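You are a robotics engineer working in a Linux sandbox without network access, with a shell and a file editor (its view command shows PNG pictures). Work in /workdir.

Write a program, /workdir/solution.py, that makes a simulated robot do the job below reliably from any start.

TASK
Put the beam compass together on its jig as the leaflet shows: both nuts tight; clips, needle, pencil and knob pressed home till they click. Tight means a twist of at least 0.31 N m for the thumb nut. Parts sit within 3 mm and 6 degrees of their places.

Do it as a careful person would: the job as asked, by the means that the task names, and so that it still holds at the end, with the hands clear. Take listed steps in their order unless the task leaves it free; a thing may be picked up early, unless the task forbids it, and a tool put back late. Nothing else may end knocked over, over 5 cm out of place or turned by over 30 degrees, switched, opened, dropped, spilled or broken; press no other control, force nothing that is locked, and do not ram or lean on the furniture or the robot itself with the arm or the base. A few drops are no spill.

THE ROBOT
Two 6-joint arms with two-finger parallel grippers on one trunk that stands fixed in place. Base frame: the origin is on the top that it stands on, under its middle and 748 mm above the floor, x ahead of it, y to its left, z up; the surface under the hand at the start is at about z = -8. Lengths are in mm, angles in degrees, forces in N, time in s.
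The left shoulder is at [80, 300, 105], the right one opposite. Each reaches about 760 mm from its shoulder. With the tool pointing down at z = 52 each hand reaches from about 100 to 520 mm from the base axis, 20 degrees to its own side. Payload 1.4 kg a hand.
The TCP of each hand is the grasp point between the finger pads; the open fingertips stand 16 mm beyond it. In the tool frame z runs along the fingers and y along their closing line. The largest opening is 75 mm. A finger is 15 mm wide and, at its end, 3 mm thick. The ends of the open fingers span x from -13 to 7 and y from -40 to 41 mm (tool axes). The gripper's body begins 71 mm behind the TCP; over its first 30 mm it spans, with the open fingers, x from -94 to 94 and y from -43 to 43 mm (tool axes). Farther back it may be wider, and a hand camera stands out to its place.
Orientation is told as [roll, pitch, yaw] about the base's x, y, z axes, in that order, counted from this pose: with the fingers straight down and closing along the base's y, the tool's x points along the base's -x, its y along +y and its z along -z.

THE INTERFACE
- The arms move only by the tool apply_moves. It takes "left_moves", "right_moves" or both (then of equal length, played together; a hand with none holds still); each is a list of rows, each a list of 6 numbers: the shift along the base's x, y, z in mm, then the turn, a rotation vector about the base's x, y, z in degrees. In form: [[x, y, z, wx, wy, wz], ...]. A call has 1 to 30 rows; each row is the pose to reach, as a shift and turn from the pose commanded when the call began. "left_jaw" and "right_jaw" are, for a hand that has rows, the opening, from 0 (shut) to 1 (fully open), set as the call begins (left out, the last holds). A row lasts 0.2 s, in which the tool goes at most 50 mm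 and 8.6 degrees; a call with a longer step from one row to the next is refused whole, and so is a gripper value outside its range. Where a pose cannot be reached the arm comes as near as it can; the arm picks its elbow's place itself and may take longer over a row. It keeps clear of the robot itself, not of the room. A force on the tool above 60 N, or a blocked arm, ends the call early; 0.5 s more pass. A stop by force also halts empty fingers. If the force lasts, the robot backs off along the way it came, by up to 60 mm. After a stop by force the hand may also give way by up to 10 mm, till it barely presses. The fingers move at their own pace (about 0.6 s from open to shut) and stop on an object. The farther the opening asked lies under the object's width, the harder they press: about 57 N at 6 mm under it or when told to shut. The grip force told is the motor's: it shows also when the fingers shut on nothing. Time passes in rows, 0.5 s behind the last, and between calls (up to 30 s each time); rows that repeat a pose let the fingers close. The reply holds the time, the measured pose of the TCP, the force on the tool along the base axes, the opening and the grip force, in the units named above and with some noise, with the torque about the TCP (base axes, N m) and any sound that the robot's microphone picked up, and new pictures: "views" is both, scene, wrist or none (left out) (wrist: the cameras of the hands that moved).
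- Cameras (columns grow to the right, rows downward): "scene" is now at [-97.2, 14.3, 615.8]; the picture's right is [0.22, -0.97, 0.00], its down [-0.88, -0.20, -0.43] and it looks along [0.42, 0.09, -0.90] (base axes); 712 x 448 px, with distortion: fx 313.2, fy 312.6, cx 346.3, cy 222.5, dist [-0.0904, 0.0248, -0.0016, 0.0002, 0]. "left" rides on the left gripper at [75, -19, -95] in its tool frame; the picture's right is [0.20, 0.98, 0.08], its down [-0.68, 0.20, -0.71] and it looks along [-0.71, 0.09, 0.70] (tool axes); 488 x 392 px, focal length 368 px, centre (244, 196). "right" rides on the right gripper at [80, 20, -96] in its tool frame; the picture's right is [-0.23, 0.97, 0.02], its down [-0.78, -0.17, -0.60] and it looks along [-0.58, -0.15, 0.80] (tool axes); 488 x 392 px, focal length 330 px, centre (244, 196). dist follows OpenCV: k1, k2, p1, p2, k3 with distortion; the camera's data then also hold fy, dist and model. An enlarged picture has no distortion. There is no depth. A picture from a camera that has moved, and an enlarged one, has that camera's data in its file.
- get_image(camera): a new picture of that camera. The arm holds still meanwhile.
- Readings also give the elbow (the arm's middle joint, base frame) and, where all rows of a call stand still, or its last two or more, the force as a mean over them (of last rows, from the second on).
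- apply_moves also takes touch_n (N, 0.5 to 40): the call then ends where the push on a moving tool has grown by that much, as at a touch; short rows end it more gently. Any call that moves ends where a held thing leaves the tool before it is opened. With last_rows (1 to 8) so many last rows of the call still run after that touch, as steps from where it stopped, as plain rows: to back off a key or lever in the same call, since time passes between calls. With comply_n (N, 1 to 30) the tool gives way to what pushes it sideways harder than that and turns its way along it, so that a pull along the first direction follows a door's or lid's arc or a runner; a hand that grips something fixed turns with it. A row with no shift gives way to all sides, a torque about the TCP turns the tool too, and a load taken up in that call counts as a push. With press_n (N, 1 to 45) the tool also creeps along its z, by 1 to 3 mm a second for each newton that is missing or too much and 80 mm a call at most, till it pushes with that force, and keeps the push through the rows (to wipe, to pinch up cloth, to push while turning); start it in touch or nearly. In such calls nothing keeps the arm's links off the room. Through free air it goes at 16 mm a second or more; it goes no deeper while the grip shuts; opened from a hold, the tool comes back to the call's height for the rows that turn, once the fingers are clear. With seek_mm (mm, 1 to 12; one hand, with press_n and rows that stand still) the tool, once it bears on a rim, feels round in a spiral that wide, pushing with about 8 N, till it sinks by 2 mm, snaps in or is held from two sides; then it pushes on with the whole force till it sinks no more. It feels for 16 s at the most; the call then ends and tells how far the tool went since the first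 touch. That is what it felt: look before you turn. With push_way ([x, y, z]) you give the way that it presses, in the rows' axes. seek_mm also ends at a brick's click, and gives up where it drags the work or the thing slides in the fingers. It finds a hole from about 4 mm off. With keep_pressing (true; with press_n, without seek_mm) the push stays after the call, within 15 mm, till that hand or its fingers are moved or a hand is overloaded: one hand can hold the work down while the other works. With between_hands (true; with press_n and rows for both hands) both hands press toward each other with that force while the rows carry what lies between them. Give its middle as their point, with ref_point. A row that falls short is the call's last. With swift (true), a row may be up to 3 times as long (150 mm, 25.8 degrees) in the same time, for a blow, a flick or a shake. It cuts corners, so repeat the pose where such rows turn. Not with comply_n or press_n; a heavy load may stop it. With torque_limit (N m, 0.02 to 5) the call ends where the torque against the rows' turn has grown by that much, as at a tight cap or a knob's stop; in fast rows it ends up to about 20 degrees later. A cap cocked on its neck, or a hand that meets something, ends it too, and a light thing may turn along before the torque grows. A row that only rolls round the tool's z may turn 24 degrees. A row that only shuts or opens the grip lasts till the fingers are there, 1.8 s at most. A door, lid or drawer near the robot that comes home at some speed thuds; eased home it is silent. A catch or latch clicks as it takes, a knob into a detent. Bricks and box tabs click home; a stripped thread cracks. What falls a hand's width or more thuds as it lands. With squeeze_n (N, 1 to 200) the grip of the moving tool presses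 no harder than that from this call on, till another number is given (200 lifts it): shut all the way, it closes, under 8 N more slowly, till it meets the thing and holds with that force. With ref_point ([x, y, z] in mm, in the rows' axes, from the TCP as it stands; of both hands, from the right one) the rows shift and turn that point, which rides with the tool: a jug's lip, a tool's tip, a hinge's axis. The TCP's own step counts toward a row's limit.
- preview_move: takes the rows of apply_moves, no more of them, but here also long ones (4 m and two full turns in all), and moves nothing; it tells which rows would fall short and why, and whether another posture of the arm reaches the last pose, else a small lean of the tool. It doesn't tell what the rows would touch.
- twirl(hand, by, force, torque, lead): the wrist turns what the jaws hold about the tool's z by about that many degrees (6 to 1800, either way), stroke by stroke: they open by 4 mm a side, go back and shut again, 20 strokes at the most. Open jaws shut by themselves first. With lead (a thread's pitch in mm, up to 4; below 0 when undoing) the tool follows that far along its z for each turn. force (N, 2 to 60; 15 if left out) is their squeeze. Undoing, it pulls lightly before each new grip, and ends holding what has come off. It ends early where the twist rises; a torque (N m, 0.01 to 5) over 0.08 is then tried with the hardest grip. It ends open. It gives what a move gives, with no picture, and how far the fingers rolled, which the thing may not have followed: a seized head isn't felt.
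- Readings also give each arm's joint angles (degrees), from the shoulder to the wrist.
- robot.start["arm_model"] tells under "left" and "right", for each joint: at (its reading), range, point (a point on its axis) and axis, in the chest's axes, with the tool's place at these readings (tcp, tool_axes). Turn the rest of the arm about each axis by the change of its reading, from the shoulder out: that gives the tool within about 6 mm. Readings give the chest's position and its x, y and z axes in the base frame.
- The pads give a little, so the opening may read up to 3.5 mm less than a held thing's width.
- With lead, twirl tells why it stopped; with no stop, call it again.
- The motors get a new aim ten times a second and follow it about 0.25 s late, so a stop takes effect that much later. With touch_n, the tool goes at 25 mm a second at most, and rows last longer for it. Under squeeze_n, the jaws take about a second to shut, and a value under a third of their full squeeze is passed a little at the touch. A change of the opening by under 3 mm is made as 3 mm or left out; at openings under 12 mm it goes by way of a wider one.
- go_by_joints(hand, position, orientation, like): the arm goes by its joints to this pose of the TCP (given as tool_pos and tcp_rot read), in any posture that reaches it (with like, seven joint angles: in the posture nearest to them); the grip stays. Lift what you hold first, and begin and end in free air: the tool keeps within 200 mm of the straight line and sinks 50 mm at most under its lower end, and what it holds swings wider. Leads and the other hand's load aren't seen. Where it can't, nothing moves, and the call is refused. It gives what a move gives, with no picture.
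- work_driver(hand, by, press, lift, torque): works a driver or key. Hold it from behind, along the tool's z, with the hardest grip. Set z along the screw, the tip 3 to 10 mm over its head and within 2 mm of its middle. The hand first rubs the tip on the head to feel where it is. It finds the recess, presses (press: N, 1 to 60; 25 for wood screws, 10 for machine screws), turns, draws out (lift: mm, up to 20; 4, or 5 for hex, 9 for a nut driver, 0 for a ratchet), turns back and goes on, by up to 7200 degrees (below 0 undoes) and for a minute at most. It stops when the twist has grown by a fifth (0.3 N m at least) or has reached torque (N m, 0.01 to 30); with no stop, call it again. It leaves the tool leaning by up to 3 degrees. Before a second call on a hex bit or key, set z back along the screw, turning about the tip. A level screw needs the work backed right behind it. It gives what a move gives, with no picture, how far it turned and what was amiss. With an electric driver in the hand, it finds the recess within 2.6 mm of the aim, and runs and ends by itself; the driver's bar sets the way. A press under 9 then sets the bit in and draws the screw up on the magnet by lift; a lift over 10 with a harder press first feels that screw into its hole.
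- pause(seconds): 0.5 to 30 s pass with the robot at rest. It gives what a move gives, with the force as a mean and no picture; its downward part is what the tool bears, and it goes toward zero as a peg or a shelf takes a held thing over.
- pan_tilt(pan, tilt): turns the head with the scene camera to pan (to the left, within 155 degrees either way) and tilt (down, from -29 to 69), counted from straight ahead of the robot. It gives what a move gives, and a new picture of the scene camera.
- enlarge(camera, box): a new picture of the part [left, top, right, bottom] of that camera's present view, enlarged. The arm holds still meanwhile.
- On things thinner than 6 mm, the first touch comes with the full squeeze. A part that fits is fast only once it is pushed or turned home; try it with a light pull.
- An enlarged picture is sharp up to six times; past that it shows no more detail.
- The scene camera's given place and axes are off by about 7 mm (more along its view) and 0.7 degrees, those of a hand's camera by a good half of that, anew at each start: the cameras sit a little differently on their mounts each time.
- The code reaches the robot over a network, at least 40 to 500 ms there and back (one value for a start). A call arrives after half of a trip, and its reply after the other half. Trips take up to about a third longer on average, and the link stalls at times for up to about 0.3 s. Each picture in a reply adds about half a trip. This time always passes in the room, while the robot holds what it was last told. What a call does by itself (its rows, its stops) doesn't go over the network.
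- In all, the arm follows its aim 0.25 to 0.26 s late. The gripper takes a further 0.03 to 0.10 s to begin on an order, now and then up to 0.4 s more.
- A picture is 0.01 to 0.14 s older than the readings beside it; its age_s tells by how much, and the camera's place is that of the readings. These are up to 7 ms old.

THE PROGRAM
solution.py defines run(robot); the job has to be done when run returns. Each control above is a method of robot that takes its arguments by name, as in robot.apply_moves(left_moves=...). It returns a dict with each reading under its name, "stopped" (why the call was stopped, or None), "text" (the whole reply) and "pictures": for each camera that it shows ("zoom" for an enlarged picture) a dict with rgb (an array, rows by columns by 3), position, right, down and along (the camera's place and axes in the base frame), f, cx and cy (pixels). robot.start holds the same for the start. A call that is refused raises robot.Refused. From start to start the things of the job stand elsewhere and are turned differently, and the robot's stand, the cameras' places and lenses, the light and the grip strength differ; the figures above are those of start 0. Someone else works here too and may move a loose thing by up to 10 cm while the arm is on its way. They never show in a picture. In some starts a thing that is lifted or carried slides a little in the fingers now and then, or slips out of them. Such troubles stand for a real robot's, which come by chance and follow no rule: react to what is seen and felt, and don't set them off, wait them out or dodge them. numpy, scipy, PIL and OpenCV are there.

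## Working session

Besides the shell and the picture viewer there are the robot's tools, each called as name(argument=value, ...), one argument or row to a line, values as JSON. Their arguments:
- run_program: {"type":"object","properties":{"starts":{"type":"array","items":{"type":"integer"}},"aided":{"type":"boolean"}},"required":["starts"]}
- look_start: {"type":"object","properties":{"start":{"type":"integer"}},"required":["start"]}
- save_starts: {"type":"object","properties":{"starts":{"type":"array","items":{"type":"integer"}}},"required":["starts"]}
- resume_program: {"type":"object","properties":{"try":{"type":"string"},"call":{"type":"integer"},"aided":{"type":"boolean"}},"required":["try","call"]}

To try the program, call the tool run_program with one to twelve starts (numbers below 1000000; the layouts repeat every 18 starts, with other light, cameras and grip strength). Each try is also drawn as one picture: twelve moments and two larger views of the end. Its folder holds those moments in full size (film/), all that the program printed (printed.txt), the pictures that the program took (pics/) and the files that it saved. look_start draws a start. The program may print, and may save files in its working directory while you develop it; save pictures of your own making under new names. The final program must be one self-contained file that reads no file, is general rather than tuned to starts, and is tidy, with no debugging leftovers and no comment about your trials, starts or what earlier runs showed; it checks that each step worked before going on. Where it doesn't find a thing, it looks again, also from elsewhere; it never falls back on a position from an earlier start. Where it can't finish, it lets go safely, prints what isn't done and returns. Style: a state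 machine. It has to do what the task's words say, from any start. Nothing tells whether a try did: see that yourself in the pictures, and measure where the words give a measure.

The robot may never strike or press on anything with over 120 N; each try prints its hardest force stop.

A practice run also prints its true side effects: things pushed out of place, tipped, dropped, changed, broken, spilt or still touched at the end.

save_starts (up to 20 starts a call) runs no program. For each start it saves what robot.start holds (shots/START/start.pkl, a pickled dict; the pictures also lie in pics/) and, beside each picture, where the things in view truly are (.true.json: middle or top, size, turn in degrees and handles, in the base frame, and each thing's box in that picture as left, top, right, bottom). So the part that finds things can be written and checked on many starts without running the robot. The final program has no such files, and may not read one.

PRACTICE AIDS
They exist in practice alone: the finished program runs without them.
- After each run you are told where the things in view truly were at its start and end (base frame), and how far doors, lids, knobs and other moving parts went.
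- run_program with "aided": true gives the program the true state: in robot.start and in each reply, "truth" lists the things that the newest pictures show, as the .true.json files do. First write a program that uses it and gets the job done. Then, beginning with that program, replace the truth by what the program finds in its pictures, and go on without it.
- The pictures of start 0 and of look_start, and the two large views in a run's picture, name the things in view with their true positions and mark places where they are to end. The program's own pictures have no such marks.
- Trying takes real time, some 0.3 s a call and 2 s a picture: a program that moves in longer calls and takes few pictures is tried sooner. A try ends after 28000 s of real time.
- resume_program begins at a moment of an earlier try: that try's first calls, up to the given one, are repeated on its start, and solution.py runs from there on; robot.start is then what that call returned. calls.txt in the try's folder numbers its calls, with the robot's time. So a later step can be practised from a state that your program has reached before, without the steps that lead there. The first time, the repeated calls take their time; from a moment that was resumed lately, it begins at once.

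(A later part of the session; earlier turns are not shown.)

```bash
cd /workdir && cat src/g_arms.py
```

```text
# --------------------------------------------------------------------------- moving

JOINT_SIGNS = {"left": np.array([-1, 1, 1, 1, 1, 1]), "right": np.array([1, 1, 1, 1, -1, -1])}
JOINT_ZEROS = np.array([0, -0.12, 90, 90, 90, 0])
FRICTION_LAG = np.array([0.48, 0.35, 0.35, 0.7, 0.6, 0.65])
LAG_PER_LOAD = np.array([0, 0.122, 0.122, 0.2, 1.05, 0])
SLOWNESS = np.array([0, 0, 0, 0.6, 0.7, 0.7])
SHORT_PULSE_GAIN = np.array([0.3, 0.35, 0.5, 0.3, 0.25, 0.35])
LONG_PULSE_GAIN = np.array([0.8, 1, 1, 0.85, 0.72, 0.8])
STIFFNESS = np.array([1.35, 1.35, 1.35, 0.15, 0.15, 0.15])
PARKED = {"left": np.array([15.0, -15, -20, -12, 0, 0]), "right": np.array([-15.0, -15, -20, -12, 0, 0])}
MOST_ROWS = 30


class Trouble(Exception):
    """A step cannot go on as planned."""


class Stopped(Trouble):
    """The robot ended a move early."""


class Missing(Trouble):
    """A thing is not where it was believed to be."""

    def __init__(self, thing):
        super().__init__(thing)
        self.thing = thing

    def __str__(self):
        return f"the {self.thing.name} is not where it should be"


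class Unreachable(Missing):
    """A thing cannot be moved on from where it is believed to be."""

    def __str__(self):
        return f"no hand can bring the {self.thing.name} to its place"


class Link:
    """The robot's controls and its latest readings."""

    def __init__(self, robot):
        self.robot, self.reading, self.clicked = robot, robot.start, False

    def call(self, name, **arguments):
        try:
            reply = getattr(self.robot, name)(**arguments)
        except self.robot.Refused as refusal:
            raise Trouble(f"{name} was refused: {refusal}") from refusal
        if "left_tool_pos" in reply:
            self.reading = reply
        self.clicked |= bool(re.search("heard.*(snap|click)", reply["text"]))
        return reply

    def tool(self, hand):
        roll, pitch, yaw = self.reading[f"{hand}_tcp_rot"]
        axes = rotation(Z * yaw) @ rotation(Y * pitch) @ rotation(X * roll) @ FINGERS_DOWN
        return frame(self.reading[f"{hand}_tool_pos"], axes)

    def joints(self, hand):
        """The joint readings, made finer by the reading of the tool's place."""
        joints = (np.delete(self.reading[f"{hand}_joint angles"], 2) - JOINT_ZEROS) * JOINT_SIGNS[hand]
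        frames = link_frames(hand, joints)
        slopes, miss = joint_slopes(frames, frames[6, :3, 3])[:3], (self.tool(hand) - frames[6])[:3, 3]
        return joints + slopes.T @ np.linalg.solve(slopes @ slopes.T + 9 * np.eye(3), miss)

    def opening(self, hand):
        return self.reading[f"{hand}_opening"]

    def force(self, hand):
        return np.array(self.reading[f"{hand}_wrist_force"])

    def moment(self, hand):
        return np.array(self.reading[f"{hand}_moment"])


def finger_probes():
    """Balls (x, y, z, radius) over the finger on the side of +y, with the jaws shut."""
    sections = np.array([(*xs, *ys, z) for xs, ys, z in FINGER_SECTIONS])
    balls = []
    for z in (15.8, 13, 9, 4, -2, -9, -17, -26, -36, -47, -59, -70):
        x0, x1, y0, y1 = (np.interp(z, sections[:, 4], column) for column in sections.T[:4])
        xs = np.linspace(x0, x1, 2 + int((x1 - x0) / (6 - z / 10)))
        balls += [(x, y, z, (16 - z) / 20) for x in xs for y in (y0, y1)]
    return np.array(balls)


class Room:
    """Tells how far an arm and its load keep from everything else."""

    FINGER = finger_probes()
    GRIPPER = [(x, y, -88, 22) for x in (-79, -53, -27, -1) for y in (-28, 0, 28)] + [(-44, 0, -130, 42)]
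    GRIPPER += [(-89, y, z, 10) for y in (-39, 0, 39) for z in (-75, -95, -115)]

    def __init__(self, belief, eyes, jig):
        self.belief, self.eyes, self.jig = belief, eyes, jig
        self.fixtures = [(MAST, frame(), 1)] + [(PEDESTAL, frame(foot), 1) for foot in ARM_FOOT.values()]

    def table(self):
        return self.belief.pose(self.jig) if self.jig.located else frame()

    def obstacles(self, hand, ignored=(), with_arm=True):
        things = [(shape, self.belief.pose(thing), self.belief.size(thing))
                  for thing in self.belief.located() if (hand is None or thing.carrier != hand) and thing not in ignored
                  for shape in (thing.kind.shape, thing.kind.fittings) if shape]
        other_arm = [(shape, pose, 1) for other in HANDS if other != hand for shape, pose in self.eyes.body(other)]
        return things + self.fixtures + (other_arm if with_arm else [])

    def hand_probes(self, hand, opening):
        camera = carry(self.eyes.mount[hand], -14 * Z)
        bracket = [(*(camera * (share, share, 1)), radius) for share, radius in ((0.3, 20), (0.6, 22), (1, 30))]
        finger = self.FINGER + np.multiply.outer(opening, [(0, 0.5, 0, 0)])
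        body = np.zeros(finger.shape[:-2] + (1, 1)) + (self.GRIPPER + bracket)
        return np.concatenate([finger, finger * (1, -1, 1, 1), body], axis=-2)

    def load_probes(self, thing, pose):
        points = carry(pose, thinned(thing.kind.shape.points, 120) * self.belief.scale)
        return np.c_[points, np.zeros(len(points))]

    def distances(self, points, obstacles, reach):
        """Distance of each point from the table and the obstacles; exact up to its reach."""
        nearest, reach = carry(inverse(self.table()), points)[:, 2], np.float32(reach)
        low, high = points.min(axis=0), points.max(axis=0)
        for shape, pose, size in obstacles:
            middle = carry(pose, shape.middle * size)
            if length(middle - np.clip(middle, low, high)) < shape.radius * size + reach.max():
                local = np.float32(carry(inverse(pose), points) / size)
                outside = np.maximum.reduce([*(np.abs(local - shape.middle) - (shape.high - shape.low) / 2).T])
                near = np.flatnonzero(outside * size < reach)
                for solid in shape.solids if len(near) else ():
                    nearest[near] = np.minimum(nearest[near], solid.distance(local[near]) * size)
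        return nearest

    def gaps(self, hand, joints, probes, obstacles, widest):
        """The narrowest gap at each row of joint angles; exact up to the widest that matters."""
        frames, points, radii = self.belief.frames(hand, np.atleast_2d(joints)), [], []
        for link, balls in {6: probes, **ARM_PROBES}.items():
            points.append(balls[..., :3] @ frames[:, link, :3, :3].transpose(0, 2, 1) + frames[:, link, None, :3, 3])
            radii.append(np.broadcast_to(balls[..., 3], points[-1].shape[:2]))
        points, radii = np.hstack(points).reshape(-1, 3), np.hstack(radii).ravel()
        return (self.distances(points, obstacles, radii + widest) - radii).reshape(len(frames), -1).min(axis=1)


class Arm:
    """Moves one arm to true poses, leading each joint by the lag that its friction causes."""

    def __init__(self, hand, link, belief, room):
        self.hand, self.link, self.belief, self.room = hand, link, belief, room
        self.told, self.ways = link.tool(hand), np.zeros(6)
        self.lags = {way: FRICTION_LAG.copy() for way in (-1, 1)}
        belief.read_joints(hand, link.joints(hand))

    @property
    def joints(self):
        return self.belief.links[self.hand]

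    @property
    def motors(self):
        return self.belief.joints[self.hand]

    @property
    def pose(self):
        return self.belief.pose(self.hand)

    @property
    def opening(self):
        return self.link.opening(self.hand)

    def held(self):
        return [thing for thing in self.belief.located() if thing.carrier == self.hand]

    def call(self, name, **arguments):
        reply = self.link.call(name, **arguments)
        self.belief.read_joints(self.hand, self.link.joints(self.hand))
        return reply

    def relax(self):
        """Tells the arm to stay where it is, which ends every push and makes its commanded pose known."""
        reading, told = self.link.reading, self.link.tool(self.hand)
        self.call("go_by_joints", hand=self.hand, position=reading[f"{self.hand}_tool_pos"],
                  orientation=reading[f"{self.hand}_tcp_rot"], like=reading[f"{self.hand}_joint angles"])
        self.told = told

    def rows(self, poses):
        """Poses as rows that count from the commanded pose, their turns running on beyond half a circle."""
        rows = [np.zeros(6)]
        for pose in poses:
            row = step_between(self.told, pose)
            beyond = row - np.r_[0, 0, 0, 360 * unit(row[3:])]
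            rows.append(min(row, beyond, key=lambda each: length(each - rows[-1])))
        return {f"{self.hand}_moves": np.array(rows[1:]).tolist()}

    def play(self, commands, opening=None, **options):
        """Commands these joint angles, one row each."""
        if opening is not None:
            options[f"{self.hand}_jaw"] = float(np.clip(opening / WIDEST_OPENING, 0, 1))
        poses = tool_pose(self.hand, np.clip(commands, *JOINT_RANGE.T))
        for part in np.array_split(poses, math.ceil(len(poses) / MOST_ROWS)):
            steps = [step_between(*pair) for pair in zip([self.told, *part], part)]
            swift = any(length(step[:3]) > 48 or length(step[3:]) > 8.2 for step in steps)
            reply = self.call("apply_moves", **self.rows(part), swift=swift, **options)
            self.told = part[-1]
            if reply["stopped"] or "short" in reply["text"]:
                self.relax()
                raise Stopped(f"the {self.hand} arm did not get there: {reply['stopped'] or 'out of reach'}")
        return reply

    def reaches(self, tool):
        """Whether the robot itself finds this tool pose clear of its body."""
        goal = self.belief.joints_to_reach(self.hand, tool)[0]
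        poses = tool_pose(self.hand, np.vstack([np.linspace(self.motors, self.raised(goal, 80), 7), goal]))
        return not re.search(r"short: row [\d, ]*8", self.link.call("preview_move", **self.rows(poses))["text"])

    def lead(self, motors, share=1):
        """How far a command runs ahead of the motors to make up for this share of their friction, which grows with load."""
        loaded = LAG_PER_LOAD * joint_loads(self.hand, motors)
        return share * self.ways * (np.where(self.ways > 0, self.lags[1], self.lags[-1]) + np.abs(loaded)) - 0.28 * loaded

    def resting(self, steps=0):
        """A command that leaves the motors at rest so far from where they are, at the end of their slack."""
        return self.motors + steps + self.lead(self.motors, 0.3)

    def set_jaw(self, opening, **options):
        self.play([self.resting()] * 3, opening, **options)

    def follow(self, waypoints, pace, opening=None, free=True, **options):
        """Goes through these joint angles at a pace in mm per row."""
        corners = np.vstack([self.joints, waypoints])
        fine = np.vstack([np.linspace(a, b, 9)[1:] for a, b in zip(corners, corners[1:])])
        fine = np.vstack([corners[:1], fine])
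        poses = tool_pose(self.hand, fine)
        shifts, turns = np.linalg.norm([step_between(*pair).reshape(2, 3) for pair in zip(poses, poses[1:])], axis=2).T
        spans = np.maximum(shifts, 4.8 * np.maximum(turns, np.abs(np.diff(fine, axis=0)).max(axis=1)))
        way = np.r_[0, np.cumsum(spans + 1e-6)]
        shares = np.linspace(0, 1, math.ceil(1.2 * way[-1] / pace) + 1)[1:]
        shares -= 0.2 * np.sin(2 * np.pi * shares) / (2 * np.pi)
        path = np.array([np.interp(shares * way[-1], way, column) for column in fine.T]).T
        commands, reached, idle, dwell = [], self.joints, np.full(6, np.inf), 4 if pace > 12 else 2
        for joints in [*path, *[path[-1]] * (dwell + 1)]:
            step = np.where(np.abs(joints - reached) > np.where(idle, 0.15, 0.03), joints - reached, 0)
            self.ways, reached, idle = np.where(step, np.sign(step), self.ways), reached + step, np.where(step, 0, idle + 1)
            motors = np.where(idle < np.inf, reached + self.ways * BACKLASH, self.motors)
            commands.append(motors + self.lead(motors, np.where(idle > dwell, 0.3, 1)) + np.clip(SLOWNESS * step, -1, 1))
        self.play(commands, opening, **options)
        if free:
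            self.learn(0.6 * (idle <= dwell + 2) * (reached - self.joints) * self.ways)

    def slide(self, goal, pace=5, **options):
        """Moves the tool along a straight line."""
        count = 1 + int(length(step_between(self.pose, goal)) / 12)
        poses = np.array([blend(self.pose, goal, k / count) for k in range(1, count + 1)])
        joints = np.clip(self.belief.joints_to_reach(self.hand, poses)[0], *(JOINT_RANGE + (1, -1)).T)
        self.follow(joints, pace, **options)

    def circle(self, goal, radius):
        """Leads the command once round a pose, which pulls a caught tool gently to all sides."""
        poses = np.array([*(moved(goal, shift) for shift in circle(radius, 0, sides=10)), goal])
        self.play(self.belief.joints_to_reach(self.hand, poses)[0])

    def raised(self, joints, height):
        """Joint angles with the wrist higher and nearer to the shoulder, the tool turned as little as may be."""
        pose = tool_pose(self.hand, joints)
        outward = (link_frames(self.hand, joints)[3, :3, 3] - ARM_FOOT[self.hand]) * (1, 1, 0)
        inward = np.clip((length(outward) - 280) / 200, 0, 1) * max(height - 50, 0)
        return np.clip(joints_for(self.hand, moved(pose, Z * height - unit(outward) * inward))[0],
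                       *(JOINT_RANGE + (3, -3)).T)

    def travel(self, goal, opening=None):
        """Goes to joint angles through free air, rising as far as is needed."""
        probes = [self.room.hand_probes(self.hand, max(self.opening, opening or 0))]
        probes = np.vstack(probes + [self.room.load_probes(thing, thing.pose) for thing in self.held()])
        obstacles = self.room.obstacles(self.hand)
        ends, routes = self.room.gaps(self.hand, [self.joints, goal], probes, obstacles, 30), []
        for height in (0, 40, 80, 130, 190, 260):
            corners = [self.joints, *(self.raised(end, height) for end in (self.joints, goal) if height), goal]
            path = np.vstack([np.linspace(a, b, 3 + int(np.abs(b - a).max() / 3)) for a, b in zip(corners, corners[1:])])
            places = tool_pose(self.hand, path)[:, :3, 3]
            wanted = [gap - 1 + 0.3 * np.linalg.norm((places - end) * (1, 1, 0.1), axis=1)
                      for gap, end in zip(ends, places[[0, -1]])]
            gaps = self.room.gaps(self.hand, path, probes, obstacles, 30)
            routes.append((max((np.minimum(np.minimum(*wanted), 25) - gaps).max(), 0), height, gaps.min(), corners[1:]))
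            if routes[-1][0] == 0:
                break
        _, _, narrowest, corners = min(routes)
        if narrowest < min(ends.min() - 2, 4):
            raise Trouble(f"the {self.hand} arm has no free way")
        self.follow(corners, 33, opening)

    def nudge(self, steps):
        """Turns the joints by small steps, with pulses just beyond their friction."""
        before, moving, short = self.motors, steps != 0, np.abs(steps) < 0.3
        self.ways = np.where(moving, np.sign(steps), self.ways)
        gain, rest = np.where(short, SHORT_PULSE_GAIN, LONG_PULSE_GAIN), self.resting(steps)
        extra = np.minimum(np.abs(steps) * (1 / gain - 1), np.where(short, 1.2, 0.2))
        pulse = np.where(moving, before + steps + self.lead(before) + self.ways * extra, rest)
        self.play([pulse] + [np.where(short, rest, pulse)] * (0 if short.all() else 3) + [rest])
        self.learn(moving * (before + steps - self.motors) * self.ways * np.where(short, 1.2, 0.7))

    def learn(self, shortfall):
        for way, lags in self.lags.items():
            lags += (self.ways == way) * np.clip(shortfall, -0.5, 0.5)
            np.clip(lags, FRICTION_LAG - 0.4, FRICTION_LAG + 0.9, out=lags)

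    def correct(self, miss, point, tolerance):
        """Takes away a small shift and turn of a point on the tool, sparing the joints that cannot step so finely."""
        slopes = joint_slopes(self.belief.frames(self.hand, self.joints), point)
        slopes, miss, choices = np.linalg.solve(tolerance, slopes), np.linalg.solve(tolerance, miss), []
        scatter = np.sum(slopes ** 2, axis=0) * np.array([0.12, 0.12, 0.14, 0.05, 0.05, 0.08]) ** 2
        for used in list(itertools.product((0, 1), repeat=6))[1:]:
            steps = np.linalg.solve((slopes * used).T @ (slopes * used) + 0.02 * np.eye(6), (slopes * used).T @ miss)
            choices.append((np.sum((slopes @ steps - miss) ** 2) + scatter @ used, steps))
        steps = min(choices, key=lambda each: each[0])[1]
        if np.abs(steps).max() > 2.5:
            self.follow([self.joints + steps], 4)
        else:
            self.nudge(0.85 * steps)

    def lowering(self, point):
        """How a point on the tool moves, for each mm that it sinks, when the shoulder alone lowers it."""
        slopes = joint_slopes(self.belief.frames(self.hand, self.joints), point)[:, 1]
        return slopes / -slopes[2]

    def dip(self, point, depth, pace=2):
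        """Lowers or lifts a point with the shoulder alone, so that the other joints keep their aim."""
        self.follow([self.joints + np.eye(6)[1] * length(self.lowering(point)[3:]) * depth], pace, free=depth < 0)

    def windup(self, joints):
        """How far beyond its place each joint is told to go, per newton with which the fingertips push each way."""
        frames = self.belief.frames(self.hand, joints)
        return np.degrees(joint_slopes(frames, carry(frames[6], 10 * Z))[:3]) / 1000 / STIFFNESS

    def push(self, joints, force):
        """Winds the joints up, or back, until the tool pushes with this force."""
        start, goal = joints_for(self.hand, self.told)[0], joints + force @ self.windup(joints)
        ramp = np.linspace(start, goal, 2 + int(np.abs(goal - start).max() / 2.5))
        self.play([*ramp[1:], goal, goal])
```

```bash
cd /workdir && cat src/h_planner.py src/i_assembly.py
```

```text
# --------------------------------------------------------------------------- choosing a grasp

PITCHES = np.arange(-180, 180, 7.5)
SKEWS = list(itertools.product((0, -18, 18), (0, -17, 17, -33, 33), (0, 3.5)))
RELEASE_TILTS = (0, -8, 8, -15, 15)
STOPOVER_SPOTS = {"jig": [(0, -44), (-120, -44), (120, -44)], "beam board": [(-15, -40), (-15, 30), (-15, 100)],
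                  "head board": [(0, -55), (0, 55)]}
STOPOVER_COST = 6
KEPT_OFF_THE_FEET = (((-38, 0, -80), 137), ((80, 0, -120), 85))
PRESSING_SAG = 6
STRETCHED_ELBOW = -35
UNSURVEYED = Shape([box((150, 400), 300, (0, 60), "paper")], spacing=100)


@dataclass
class Move:
    """A hand takes a thing, with its tool at a pose that counts from the thing, and brings it to the target.

    There it does what the ending names, after which the thing has the pose of the place."""
    hand: str
    tool: np.ndarray
    width: float
    opening: float
    standoff: float
    cost: float
    target: np.ndarray = None
    place: np.ndarray = None
    ending: str = "insert"


@dataclass
class Options:
    """Tool poses, by variant and grip, for taking or giving a thing at one place, with the costs for each hand."""
    tools: np.ndarray
    costs: np.ndarray
    spares: tuple = (20, 13, 8)
    leeway: object = 0.1
    neighbours: list = None
    openings: dict = field(default_factory=dict)

    def __post_init__(self):
        self.least = self.costs.min(axis=1)

    def charge(self, index, costs):
        self.costs[index] = costs
        self.least = self.costs.min(axis=1)


@lru_cache
def grips_of(kind, scale):
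    """Tool poses in the thing's frame, with the width between the fingers and the way back that clears the thing."""
    tools, widths, standoffs = [], [], []
    for (point, axis, width, reach), side, pitch in itertools.product(kind.grips, (-1, 1), PITCHES):
        along = rotation(axis * pitch) @ (-Z if abs(axis[2]) < 0.5 else Y)
        position = np.array(point) * scale + along * (reach * scale - FINGERTIP - 2.5 * abs(math.sin(pitch * math.pi / 90)))
        tool = frame(position, np.c_[np.cross(side * axis, along), side * axis, along])
        inside = carry(inverse(tool), thinned(kind.shape.points, 200) * scale)
        standoff = FINGERTIP - inside[np.abs(inside[:, 0]) < 25, 2].min()
        if standoff < 55:
            tools, widths, standoffs = tools + [tool], widths + [width * scale], standoffs + [standoff + 6]
    return np.array(tools), np.array(widths), np.array(standoffs)


def cheapest_route(taking, giving, toll):
    """The cost of up to three moves, and (role, hand, place, grip) of both ends of each; role 0 takes, 1 gives.

    Costs go by hand, place and grip. Place 0 is the start for taking and the goal for giving."""
    onward, levels = np.r_[0, np.full(giving.shape[1] - 1, np.inf)], []
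    for _ in range(3):
        holding = giving + onward[:, None]
        lying = taking + holding.min(axis=1, keepdims=True)
        onward, levels = np.r_[0, lying.min(axis=(0, 2))[1:] + toll], [(lying, holding), *levels]
    total, place, route = lying[:, 0].min(), 0, []
    for lying, holding in levels:
        side, grip = np.unravel_index(lying[:, place].argmin(), lying[:, place].shape)
        route.append((0, side, place, grip))
        place = holding[side, :, grip].argmin()
        route.append((1, side, place, grip))
        if place == 0:
            break
    return total, route


class Planner:
    """Finds grasps on one thing that bring it to a goal, if need be by way of stopovers or of the other hand."""

    def __init__(self, room, thing, lift=0, shunned=()):
        self.room, self.belief, self.thing, self.lift, self.shunned = room, room.belief, thing, lift, shunned
        self.pose, self.twins = self.belief.pose(thing), twins_of(thing.kind, self.belief.scale)
        self.grips, self.widths, self.standoffs = grips_of(thing.kind, round(self.belief.scale, 2))
        self.present = np.zeros(len(self.grips), bool)
        self.obstacles = room.obstacles(None, [thing], with_arm=False)
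        self.supports = [each for each in self.belief.located() if each.name in STOPOVER_SPOTS]
        for board in self.supports[1:]:
            middle = self.belief.pose(board)[:3, 3]
            beyond = frame(middle, Z * math.copysign(90, middle[1] - room.table()[1, 3]))
            if UNSURVEYED.clearance(carry(inverse(beyond), room.eyes.corners(thing))).min() > 35:
                self.obstacles.append((UNSURVEYED, beyond, 1))

    def add_present_grip(self):
        grip = inverse(self.thing.pose)
        like = np.abs(self.twins[:, None] @ self.grips - grip)[..., :3].sum(axis=(2, 3)).min(axis=0).argmin()
        self.grips, self.present = np.vstack([self.grips, [grip]]), np.r_[self.present, True]
        self.widths, self.standoffs = (np.r_[each, each[like]] for each in (self.widths, self.standoffs))

    def strain(self, hand, tools, grips):
        """A cost of each tool pose, endless unless the arm also reaches it lifted and drawn back."""
        poses = np.array([tools] * 3)
        poses[1, :, 2, 3] += self.lift
        poses[2, :, :3, 3] -= tools[:, :3, 2] * self.standoffs[grips, None]
        joints, margins = self.belief.joints_to_reach(hand, poses)
        margin = (margins - np.maximum(STRETCHED_ELBOW - joints[..., 2], 0) / 6).min(axis=0)
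        lean = np.degrees(np.arccos(np.clip(-tools[:, 2, 2], -1, 1)))
        cost = np.minimum(lean / 25, 2) * lean / 25 + (np.maximum(14 - margin, 0) / 7) ** 2
        cost += (joints[0, :, 5] / 100) ** 2 + (joints[0, :, 4] / 45) ** 4
        cost += ((self.grips[grips] @ (0, 0, FINGERTIP, 1))[:, 0] / 25) ** 2 + 2 * self.grips[grips, 2, 1] ** 2
        cost += 12 * np.maximum(tools[:, 2] @ self.room.eyes.mount[hand][:, 2] + 0.35, 0)
        for foot, (point, radius) in itertools.product(ARM_FOOT.values(), KEPT_OFF_THE_FEET):
            room = np.linalg.norm((tools[:, :3] @ (*point, 1) - foot)[:, :2], axis=1) - radius
            cost += np.where(room > 0, (np.maximum(24 - room, 0) / 7) ** 2, np.inf)
        for failed_hand, failed in self.shunned:
            cost += (failed_hand == hand) * 8 * np.exp(-np.sum((joints[0] - failed) ** 2, axis=1) / 25 ** 2)
        return np.where(margin > 3 * ~self.present[grips], cost, np.inf)

    def options(self, poses, extras=0, skews=SKEWS[:1], **limits):
        """The options where the thing has one of these poses. A skewed grip is turned and drawn back at the tips."""
        skewed = np.array([frame(Z * (13 - back), (lean, 0, roll)) @ frame(-Z * 13) for lean, roll, back in skews])
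        tools = (poses[:, None] @ self.grips @ skewed[:, None, None]).reshape(-1, len(self.grips), 4, 4)
        extras = (np.abs(skews) @ (0.15, 0.1, 0.5))[:, None] + extras + np.zeros(len(poses))
        upright = -tools[..., 2, 2] > np.where(tools[..., 2, 3] < 50, 0.55, -0.15)
        costs, (variants, grips) = np.full((2, *upright.shape), np.inf), np.nonzero(upright)
        for cost, hand in zip(costs, HANDS):
            cost[upright] = self.strain(hand, tools[upright], grips) + extras.flat[variants]
        return Options(tools, costs, **limits)

    def weigh_crowding(self, options, side):
        """Adds the nearness of other things to one hand's costs, with the best opening for each option."""
        hand, costs = HANDS[side], options.costs[side]
        index = np.nonzero(costs < 25)
        joints, widths = self.belief.joints_to_reach(hand, options.tools[index])[0], self.widths[index[1]]
        leeway = np.broadcast_to(options.leeway, len(self.grips))[index[1]]
        best, openings = np.full(len(joints), np.inf), np.zeros(len(joints))

        def gaps_with(spare, hopeful):
            gaps = np.full(len(joints), -100.0)
            for some in (hopeful[k:k + 200] for k in range(0, len(hopeful), 200)):
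                probes = self.room.hand_probes(hand, widths[some] + spare)
                gaps[some] = self.room.gaps(hand, joints[some], probes, self.obstacles, 5)
            return gaps

        gaps = shut = gaps_with(0, np.arange(len(joints)))
        for spare in options.spares[::-1]:
            gaps = np.minimum(gaps_with(spare, np.flatnonzero(0.5 - gaps < leeway)), shut)
            cost = np.minimum((np.maximum(5 - gaps, 0) / 2.5) ** 2, 4) + (options.spares[0] - spare) / 10
            cost += np.where(0.5 - gaps < leeway, 8 * np.maximum(0.5 - gaps, 0) / leeway, np.inf)
            best, openings = np.minimum(cost, best), np.where(cost < best, widths + spare, openings)
        if options.neighbours and len(joints):
            gaps = self.room.gaps(hand, joints, self.room.hand_probes(hand, openings), options.neighbours, 30)
            best += (np.maximum(30 - gaps, 0) / 8) ** 2
        crowding, options.openings[side] = np.full(costs.shape, np.inf), np.zeros(costs.shape)
        crowding[index], options.openings[side][index] = best, openings
        options.charge(side, costs + crowding)

    def move(self, options, side, grip, *rest):
        variant = options.costs[side, :, grip].argmin()
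        return Move(HANDS[side], inverse(self.pose) @ options.tools[variant, grip], self.widths[grip],
                    options.openings[side][variant, grip], self.standoffs[grip], *rest)

    def free_spots(self):
        """Poses in which the thing can stand on the jig's base or on a board, and whether that is the dark base."""
        kind, scale = self.thing.kind, self.belief.scale
        for support, turn in itertools.product(self.supports, kind.stands):
            top, place = support.kind.shape.solids[0].corners[:, 2].max(), self.belief.pose(support)
            for spot, yaw in itertools.product(STOPOVER_SPOTS[support.name], range(0, dict(kind.rests)[turn], 30)):
                pose = kind.resting(turn, yaw, np.r_[spot, top] * scale, scale)
                points = carry(pose, thinned(kind.shape.points, 100) * scale)
                if self.room.distances(carry(place, points + 9 * Z), self.obstacles, 9).min() > 8:
                    yield place @ pose, support.kind is JIG

    def stopovers(self):
        """(pose, ending, options to take, options to give). A stubby thing rights itself when let go at a tilt."""
        kind, corners = self.thing.kind, self.thing.kind.shape.corners * self.belief.scale
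        for pose, dark in self.free_spots():
            giving = taking = self.options(pose @ self.twins, dark * kind.stubby)
            if kind.stubby and pose[2, 2] > 0.9:
                poses = np.vstack([pose @ self.twins @ frame(turn=Y * tilt) for tilt in RELEASE_TILTS])
                poses[:, 2, 3] -= (corners @ poses[:, 2, :3].T).min(axis=0)
                giving = self.options(poses, np.repeat(np.abs(RELEASE_TILTS) / 8, len(self.twins)), spares=(11,))
            yield pose, "set_down", taking, giving

    def handovers(self):
        """Stopovers in the air, where the hands lean away from each other. Only the beam has room for both."""
        for ahead, yaw, roll in itertools.product((300, 360) * (self.thing.kind is BEAM), (-20, 0, 20), (-45, 45)):
            pose = frame((ahead, 0, 190), Z * yaw) @ frame(turn=X * roll)
            giving, taking = self.options(pose @ self.twins), self.options(pose @ self.twins)
            for options, side in ((giving, int(roll < 0)), (taking, int(roll > 0))):
                options.charge(1 - side, np.inf)
                options.charge((side, options.tools[..., 1, 2] * (2 * side - 1) < 0.5), np.inf)
            yield pose, "hand_over", taking, giving

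    def search(self, places, toll, reachable):
        """The first move of the cheapest route, or None. Crowding is weighed only where a route leads."""
        poses, endings, *roles = zip(*places)
        while True:
            total, route = cheapest_route(*(np.stack([each.least for each in role], axis=1) for role in roles), toll)
            if total == np.inf:
                return None
            ends = [(roles[role][place], side, grip) for role, side, place, grip in route]
            unweighed = [(options, side) for options, side, _ in ends if side not in options.openings]
            if unweighed:
                self.weigh_crowding(*unweighed[0])
                continue
            for options, side, grip in ends[int(self.present[ends[0][2]]):2]:
                variant = options.costs[side, :, grip].argmin()
                if not reachable(HANDS[side], options.tools[variant, grip]):
                    options.charge((side, variant, grip), np.inf)
                    break
            else:
                move, place = self.move(*ends[0], total), route[1][2]
                move.target = options.tools[variant, grip] @ inverse(move.tool)
                move.place, move.ending = poses[place], endings[place]
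                return move

    def first_move(self, goal, screwed, leeway, stops, reachable, giver=None):
        """How to begin bringing the thing to its goal, or None.

        The leeway allows for doubt about where it lies. A giver holds the thing out for the other hand."""
        holder = self.thing.carrier if self.thing.carrier in HANDS and not giver else None
        if holder:
            self.add_present_grip()

        def start(skews):
            options = self.options(self.pose @ self.twins, 0, skews, leeway=leeway)
            if holder:
                options.charge(..., np.inf)
                options.charge((HANDS.index(holder), 0, -1), 0)
                options.openings = dict.fromkeys((0, 1), np.zeros(options.costs.shape[1:]))
            if giver:
                options.charge(HANDS.index(giver), np.inf)
                options.neighbours = [(shape, pose, 1) for shape, pose in self.room.eyes.body(giver)]
            return options

        end = self.options(goal @ self.twins, spares=(9,), leeway=np.where(self.present, 2.5, 0.1))
        if screwed:
            end.charge((..., np.abs(end.tools[..., 2, 0] + 0.19) > np.where(self.present, 0.33, 0.2)), np.inf)
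            end.charge(..., end.costs + 10 * np.isinf(end.costs).mean(axis=1, keepdims=True) - 6)
        toll = STOPOVER_COST * (1 + stops)
        move = self.search([(goal, "insert", start(SKEWS[:1]), end)], toll, reachable)
        if move is None or move.cost > toll + 3:
            first = goal, "insert", start(SKEWS if self.thing.kind.stubby and not holder else SKEWS[:1]), end
            move = self.search([first, *self.stopovers(), *self.handovers()], toll, reachable)
        return move

    def pushing_grip(self, hand, neighbours, spares=(20, 13)):
        """The grip on the seated thing with which a hand pushes down best, keeping well off the neighbours."""
        self.pose = moved(self.pose, -Z * PRESSING_SAG)
        options, side = self.options(self.pose @ self.twins, spares=spares, neighbours=neighbours), HANDS.index(hand)
        self.weigh_crowding(options, side)
        if options.least[side].min() == np.inf:
            raise Trouble(f"the {hand} hand finds no grip on the {self.thing.name}")
        return self.move(options, side, options.least[side].argmin(), options.least[side].min())


# --------------------------------------------------------------------------- the assembly

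@dataclass
class Step:
    """A part goes down onto its seat on the base.

    depth: how far above the seat it first may touch. entry: how far it then sinks without force.
    play: the misses along x and y, and about x, y and z, that still let it enter.
    """
    part: str
    base: str
    seat: tuple
    depth: float
    entry: float
    play: tuple
    fastening: str = "place"

    @property
    def presser(self):
        return HANDS[self.base == "pencil head" or self.seat[0] > 0]

    @property
    def rest(self):
        return self.depth - self.entry

    @property
    def lift(self):
        return max(self.depth + 9, 17)


HEADS = ("needle head", "pencil head")
STEPS = [
    Step("needle head", "jig", (-75, 0, 56.2), 7, 7, (0.3, 0.3, 2, 2, 0.8)),
    Step("pencil head", "jig", (75, 0, 56.2), 7, 7, (0.3, 0.3, 2, 2, 0.8)),
    Step("beam", "jig", (0, 0, 77.7), 33.5, 33.5, (1.5, 0.2, 2, 0.8, 0.12)),
    Step("pad 1", "needle head", (0, 0, 37.5), 17.5, 17.5, (0.5, 0.22, 2, 2, 1)),
    Step("pad 2", "pencil head", (0, 0, 37.5), 17.5, 17.5, (0.5, 0.22, 2, 2, 1)),
    Step("nut 1", "needle head", (0, 0, 45.5), 9.5, 2, (0.5, 0.5, 2, 2, 90), "screw"),
    Step("nut 2", "pencil head", (0, 0, 45.5), 9.5, 2, (0.5, 0.5, 2, 2, 90), "screw"),
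    Step("clip 1", "beam", (-112, 0, 1.55), 10.2, 8, (0.35, 0.4, 2, 2, 1.2), "press"),
    Step("clip 2", "beam", (112, 0, 1.55), 10.2, 8, (0.35, 0.4, 2, 2, 1.2), "press"),
    Step("needle", "needle head", (0, -30.1, -31.3), 52.8, 50, (0.8, 0.8, 1.5, 1.5, 90), "press"),
    Step("pencil", "pencil head", (0, -30.1, -31.3), 52.8, 50, (0.8, 0.8, 1.5, 1.5, 90), "press"),
    Step("knob", "needle", (0, 0, 96.7), 11.9, 9, (0.5, 0.5, 2, 2, 90), "press"),
]


class Assembly:
    """Knows where each part belongs, and looks how far it is from there."""

    def __init__(self, things, belief, eyes):
        self.things, self.belief, self.eyes, self.jig = things, belief, eyes, things["jig"]

    def seat(self, step):
        """Where the step's part belongs, by where its base is now."""
        belief, base, jig = self.belief, self.things[step.base], self.belief.pose(self.jig)
        mouth = nearest_twin(base.kind, belief.pose(base), jig, belief.scale)
        mouth = mouth @ frame((step.seat + Z * step.depth) * belief.scale)
        pose = moved(mouth, turn=turn_onto(mouth[:3, 2], jig[:3, 2])) @ frame(-Z * step.depth * belief.scale)
        if step.part == "beam":
            first, second = (carry(inverse(pose) @ belief.pose(self.things[name]), 50 * Z * belief.scale)
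                             for name in HEADS)
            pose = pose @ frame(Y * (first + second) / 2, turn_onto(X, (second - first) * (1, 1, 0)))
        return pose

    def offset(self, step):
        """Shift and turn of the step's part from its seat, in the seat's axes."""
        part, seat = self.things[step.part], self.seat(step)
        pose = nearest_twin(part.kind, self.belief.pose(part), seat, self.belief.scale)
        return step_between(frame(), inverse(seat) @ pose)

    def height(self, step):
        return self.offset(step)[2]

    def entered(self, step):
        offset = self.offset(step)
        return length(offset[:2]) < 3.5 and -5 < offset[2] < step.depth * self.belief.scale and length(offset[3:]) < 12

    def seated(self, step):
        offset = self.offset(step)
        return length(offset[:3]) < 2.5 and length(offset[3:]) < 5.5

    def tipped(self):
        """Looks whether the compass has tipped forward onto its points, which takes the nuts along."""
        shifts = []
        for step in (each for each in STEPS if each.fastening == "screw"):
            self.expect(step)
            self.belief.loosen(self.things[step.part], spread((0, 5, 1), (6, 0, 0)))
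            self.watch(step, "scene")
            shifts.append(self.offset(step)[1])
            self.expect(step)
        return min(shifts) < -4

    def nose(self, step):
        """The middle of the part's underside."""
        return carry(self.seat(step), self.offset(step)[:3])

    def tool_for(self, step, height):
        """The tool pose that holds the step's part so high above its seat."""
        part, seat = self.things[step.part], self.seat(step) @ frame(Z * height)
        pose = nearest_twin(part.kind, self.belief.pose(part), seat, self.belief.scale)
        return seat @ inverse(pose) @ self.belief.pose(part.carrier)

    def expect(self, step, height=0):
        """Supposes that the part sits so high above its seat."""
        part, pose = self.things[step.part], self.seat(step) @ frame(Z * height)
        doubt = spread((0.5, 0.5, 1), min(2, 60 / part.kind.shape.radius))
        self.belief.put(part, inverse(self.belief.pose(self.jig)) @ pose, doubt, self.jig)

    def unsettle(self):
        """Allows for what a touch does to the jig and the parts that sit loosely on it."""
        self.belief.loosen(self.jig, spread((0.2, 0.2, 0), (0, 0, 0.07)))
        for thing in self.belief.located():
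            if thing.carrier is self.jig:
                self.belief.stir(thing, (0.25, 0.25, 0.05), min(0.7, 25 / thing.kind.shape.radius))

    def watch(self, step, *cameras):
        """Looks at the step's part together with what it goes onto. Tells of the part what Eyes.observe does."""
        part = self.things[step.part]
        points = np.vstack([self.eyes.corners(part), carry(self.seat(step), circle(20, step.depth - 15))])
        names = dict.fromkeys(["jig", *(HEADS if step.part == "beam" else ()), step.base, step.part])
        things = [self.things[name] for name in names]
        verdicts = [self.eyes.look(camera, things, points, 12)[-1] for camera in cameras]
        return max((verdict for verdict in verdicts if verdict is not None), default=None)
```

```bash
cd /workdir && sed -n 340,352p src/k_job.py; sed -n 1,62p src/j_hands.py; cat dev/full.py dev/mk.sh dev/res.py; ls dev exp
```

```text
                for step in STEPS:
                    self.assembly.watch(step, hand.name)
        self.park_hands()
        self.todo = [step for step in STEPS if not self.assembly.seated(step)]
        return State.REPORT

    def report(self):
        print("Not done: " + ", ".join(step.part for step in self.todo) if self.todo else "The compass is assembled.")
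        return State.DONE


def run(robot):
    Job(robot).run()


# --------------------------------------------------------------------------- handling

TIGHT_TORQUE = 0.7  # N m as read, which includes the wrist's friction
SEATED_TORQUE = 0.2
FULL_SQUEEZE, LIGHT_SQUEEZE = 200, 20


def tolerance(axes, shifts, turns):
    return np.kron(np.eye(2), axes[:3, :3]) @ np.sqrt(spread(shifts, turns))


class Hand:
    """What one arm can do, guided by its camera."""

    def __init__(self, arm, eyes, assembly):
        self.arm, self.eyes, self.assembly = arm, eyes, assembly
        self.name, self.link, self.belief, self.room = arm.hand, arm.link, arm.belief, arm.room

    @property
    def parked(self):
        return np.abs(self.arm.joints - PARKED[self.name]).max() < 5

    def park(self):
        if not self.parked:
            self.arm.travel(PARKED[self.name])

    def withdraw(self, lift):
        """Ends every push, and lifts what the hand carries or else lets go and parks."""
        arm = self.arm
        arm.relax()
        if arm.held() and self.holds():
            arm.slide(moved(arm.pose, Z * lift), 6)
            return
        for thing in arm.held():
            self.belief.lose(thing)
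        if not self.parked:
            arm.set_jaw(arm.opening + 11 * self.holds())
            arm.slide(arm.pose @ frame(-Z * 30), 6)
            self.park()

    def hover(self, tool, height, opening=None):
        self.arm.travel(self.arm.raised(self.belief.joints_to_reach(self.name, tool)[0], height), opening)

    def viewpoints(self, point, distance):
        """Joint angles, well clear of everything, at which the camera sees a point from that distance."""
        turns = [rotation(Z * yaw) @ rotation((roll, pitch, 0)) @ FINGERS_DOWN
                 for yaw in range(-180, 180, 20) for pitch in (-20, 0, 20, 40, 55) for roll in (-25, 0, 25)]
        ahead = carry(self.eyes.mount[self.name], unit((0, -0.15, 1)) * distance)
        tools = np.array([frame(point - turn @ ahead, turn) for turn in turns])
        joints, margins = self.belief.joints_to_reach(self.name, tools)
        joints = thinned(joints[(margins > 8) & (np.abs(joints[:, 0]) < 75)], 60)
        if len(joints):
            probes = self.room.hand_probes(self.name, WIDEST_OPENING)
            joints = joints[self.room.gaps(self.name, joints, probes, self.room.obstacles(self.name), 46) > 45]
        return joints

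    def view(self, point, distance):
        """Turns the camera to a point, if the arm can, and by choice along a free line of sight."""
        views = self.viewpoints(point, distance)
        if len(views):
def main(robot):
    global QUIET
    Job(robot).run(); QUIET=False
#!/bin/bash
# usage: dev/mk.sh script.py [RESUME path]
cd /workdir; (cat src/*.py dev/harness.py; echo "RESUME='$2'"; cat $1) > solution.py; python3 -m py_compile solution.py
for d in runs/*; do n=${d#runs/}; [[ ${n:0:3} > 011 ]] && rm -rf $d/pics; done; true
def main(robot):
    global QUIET
    J=restore(RESUME,robot); J.todo=STEPS[12-len(J.todo):]; J.run(); QUIET=False
dev:
ed.py
full.py
harness.py
lg.sh
mk.sh
off.py
ov.py
ov2.py
res.py
res2.py
rg.sh
t_press.py
t_self.py
tr.sh
x1.py
x2.py
x3.py
x4.py
x5.py
x6.py
x7.py
x8.py

exp:
al.py
c1.py
d1.py
d2.py
d3.py
d4.py
e1.py
e2.py
e3.py
e4.py
e5.py
e6.py
e7.py
fit0.py
g1.py
g2.py
g3.py
j1.py
j2.py
j3.py
k1.py
k2.py
lag2.py
lag3.py
lib0.py
nm.py
p0.py
p1.py
p2.py
p3.py
pl.py
pv.py
self.py
self2.py
self3.py
st.py
sv.py
t.py
t1.py
t2.py
why.py
```

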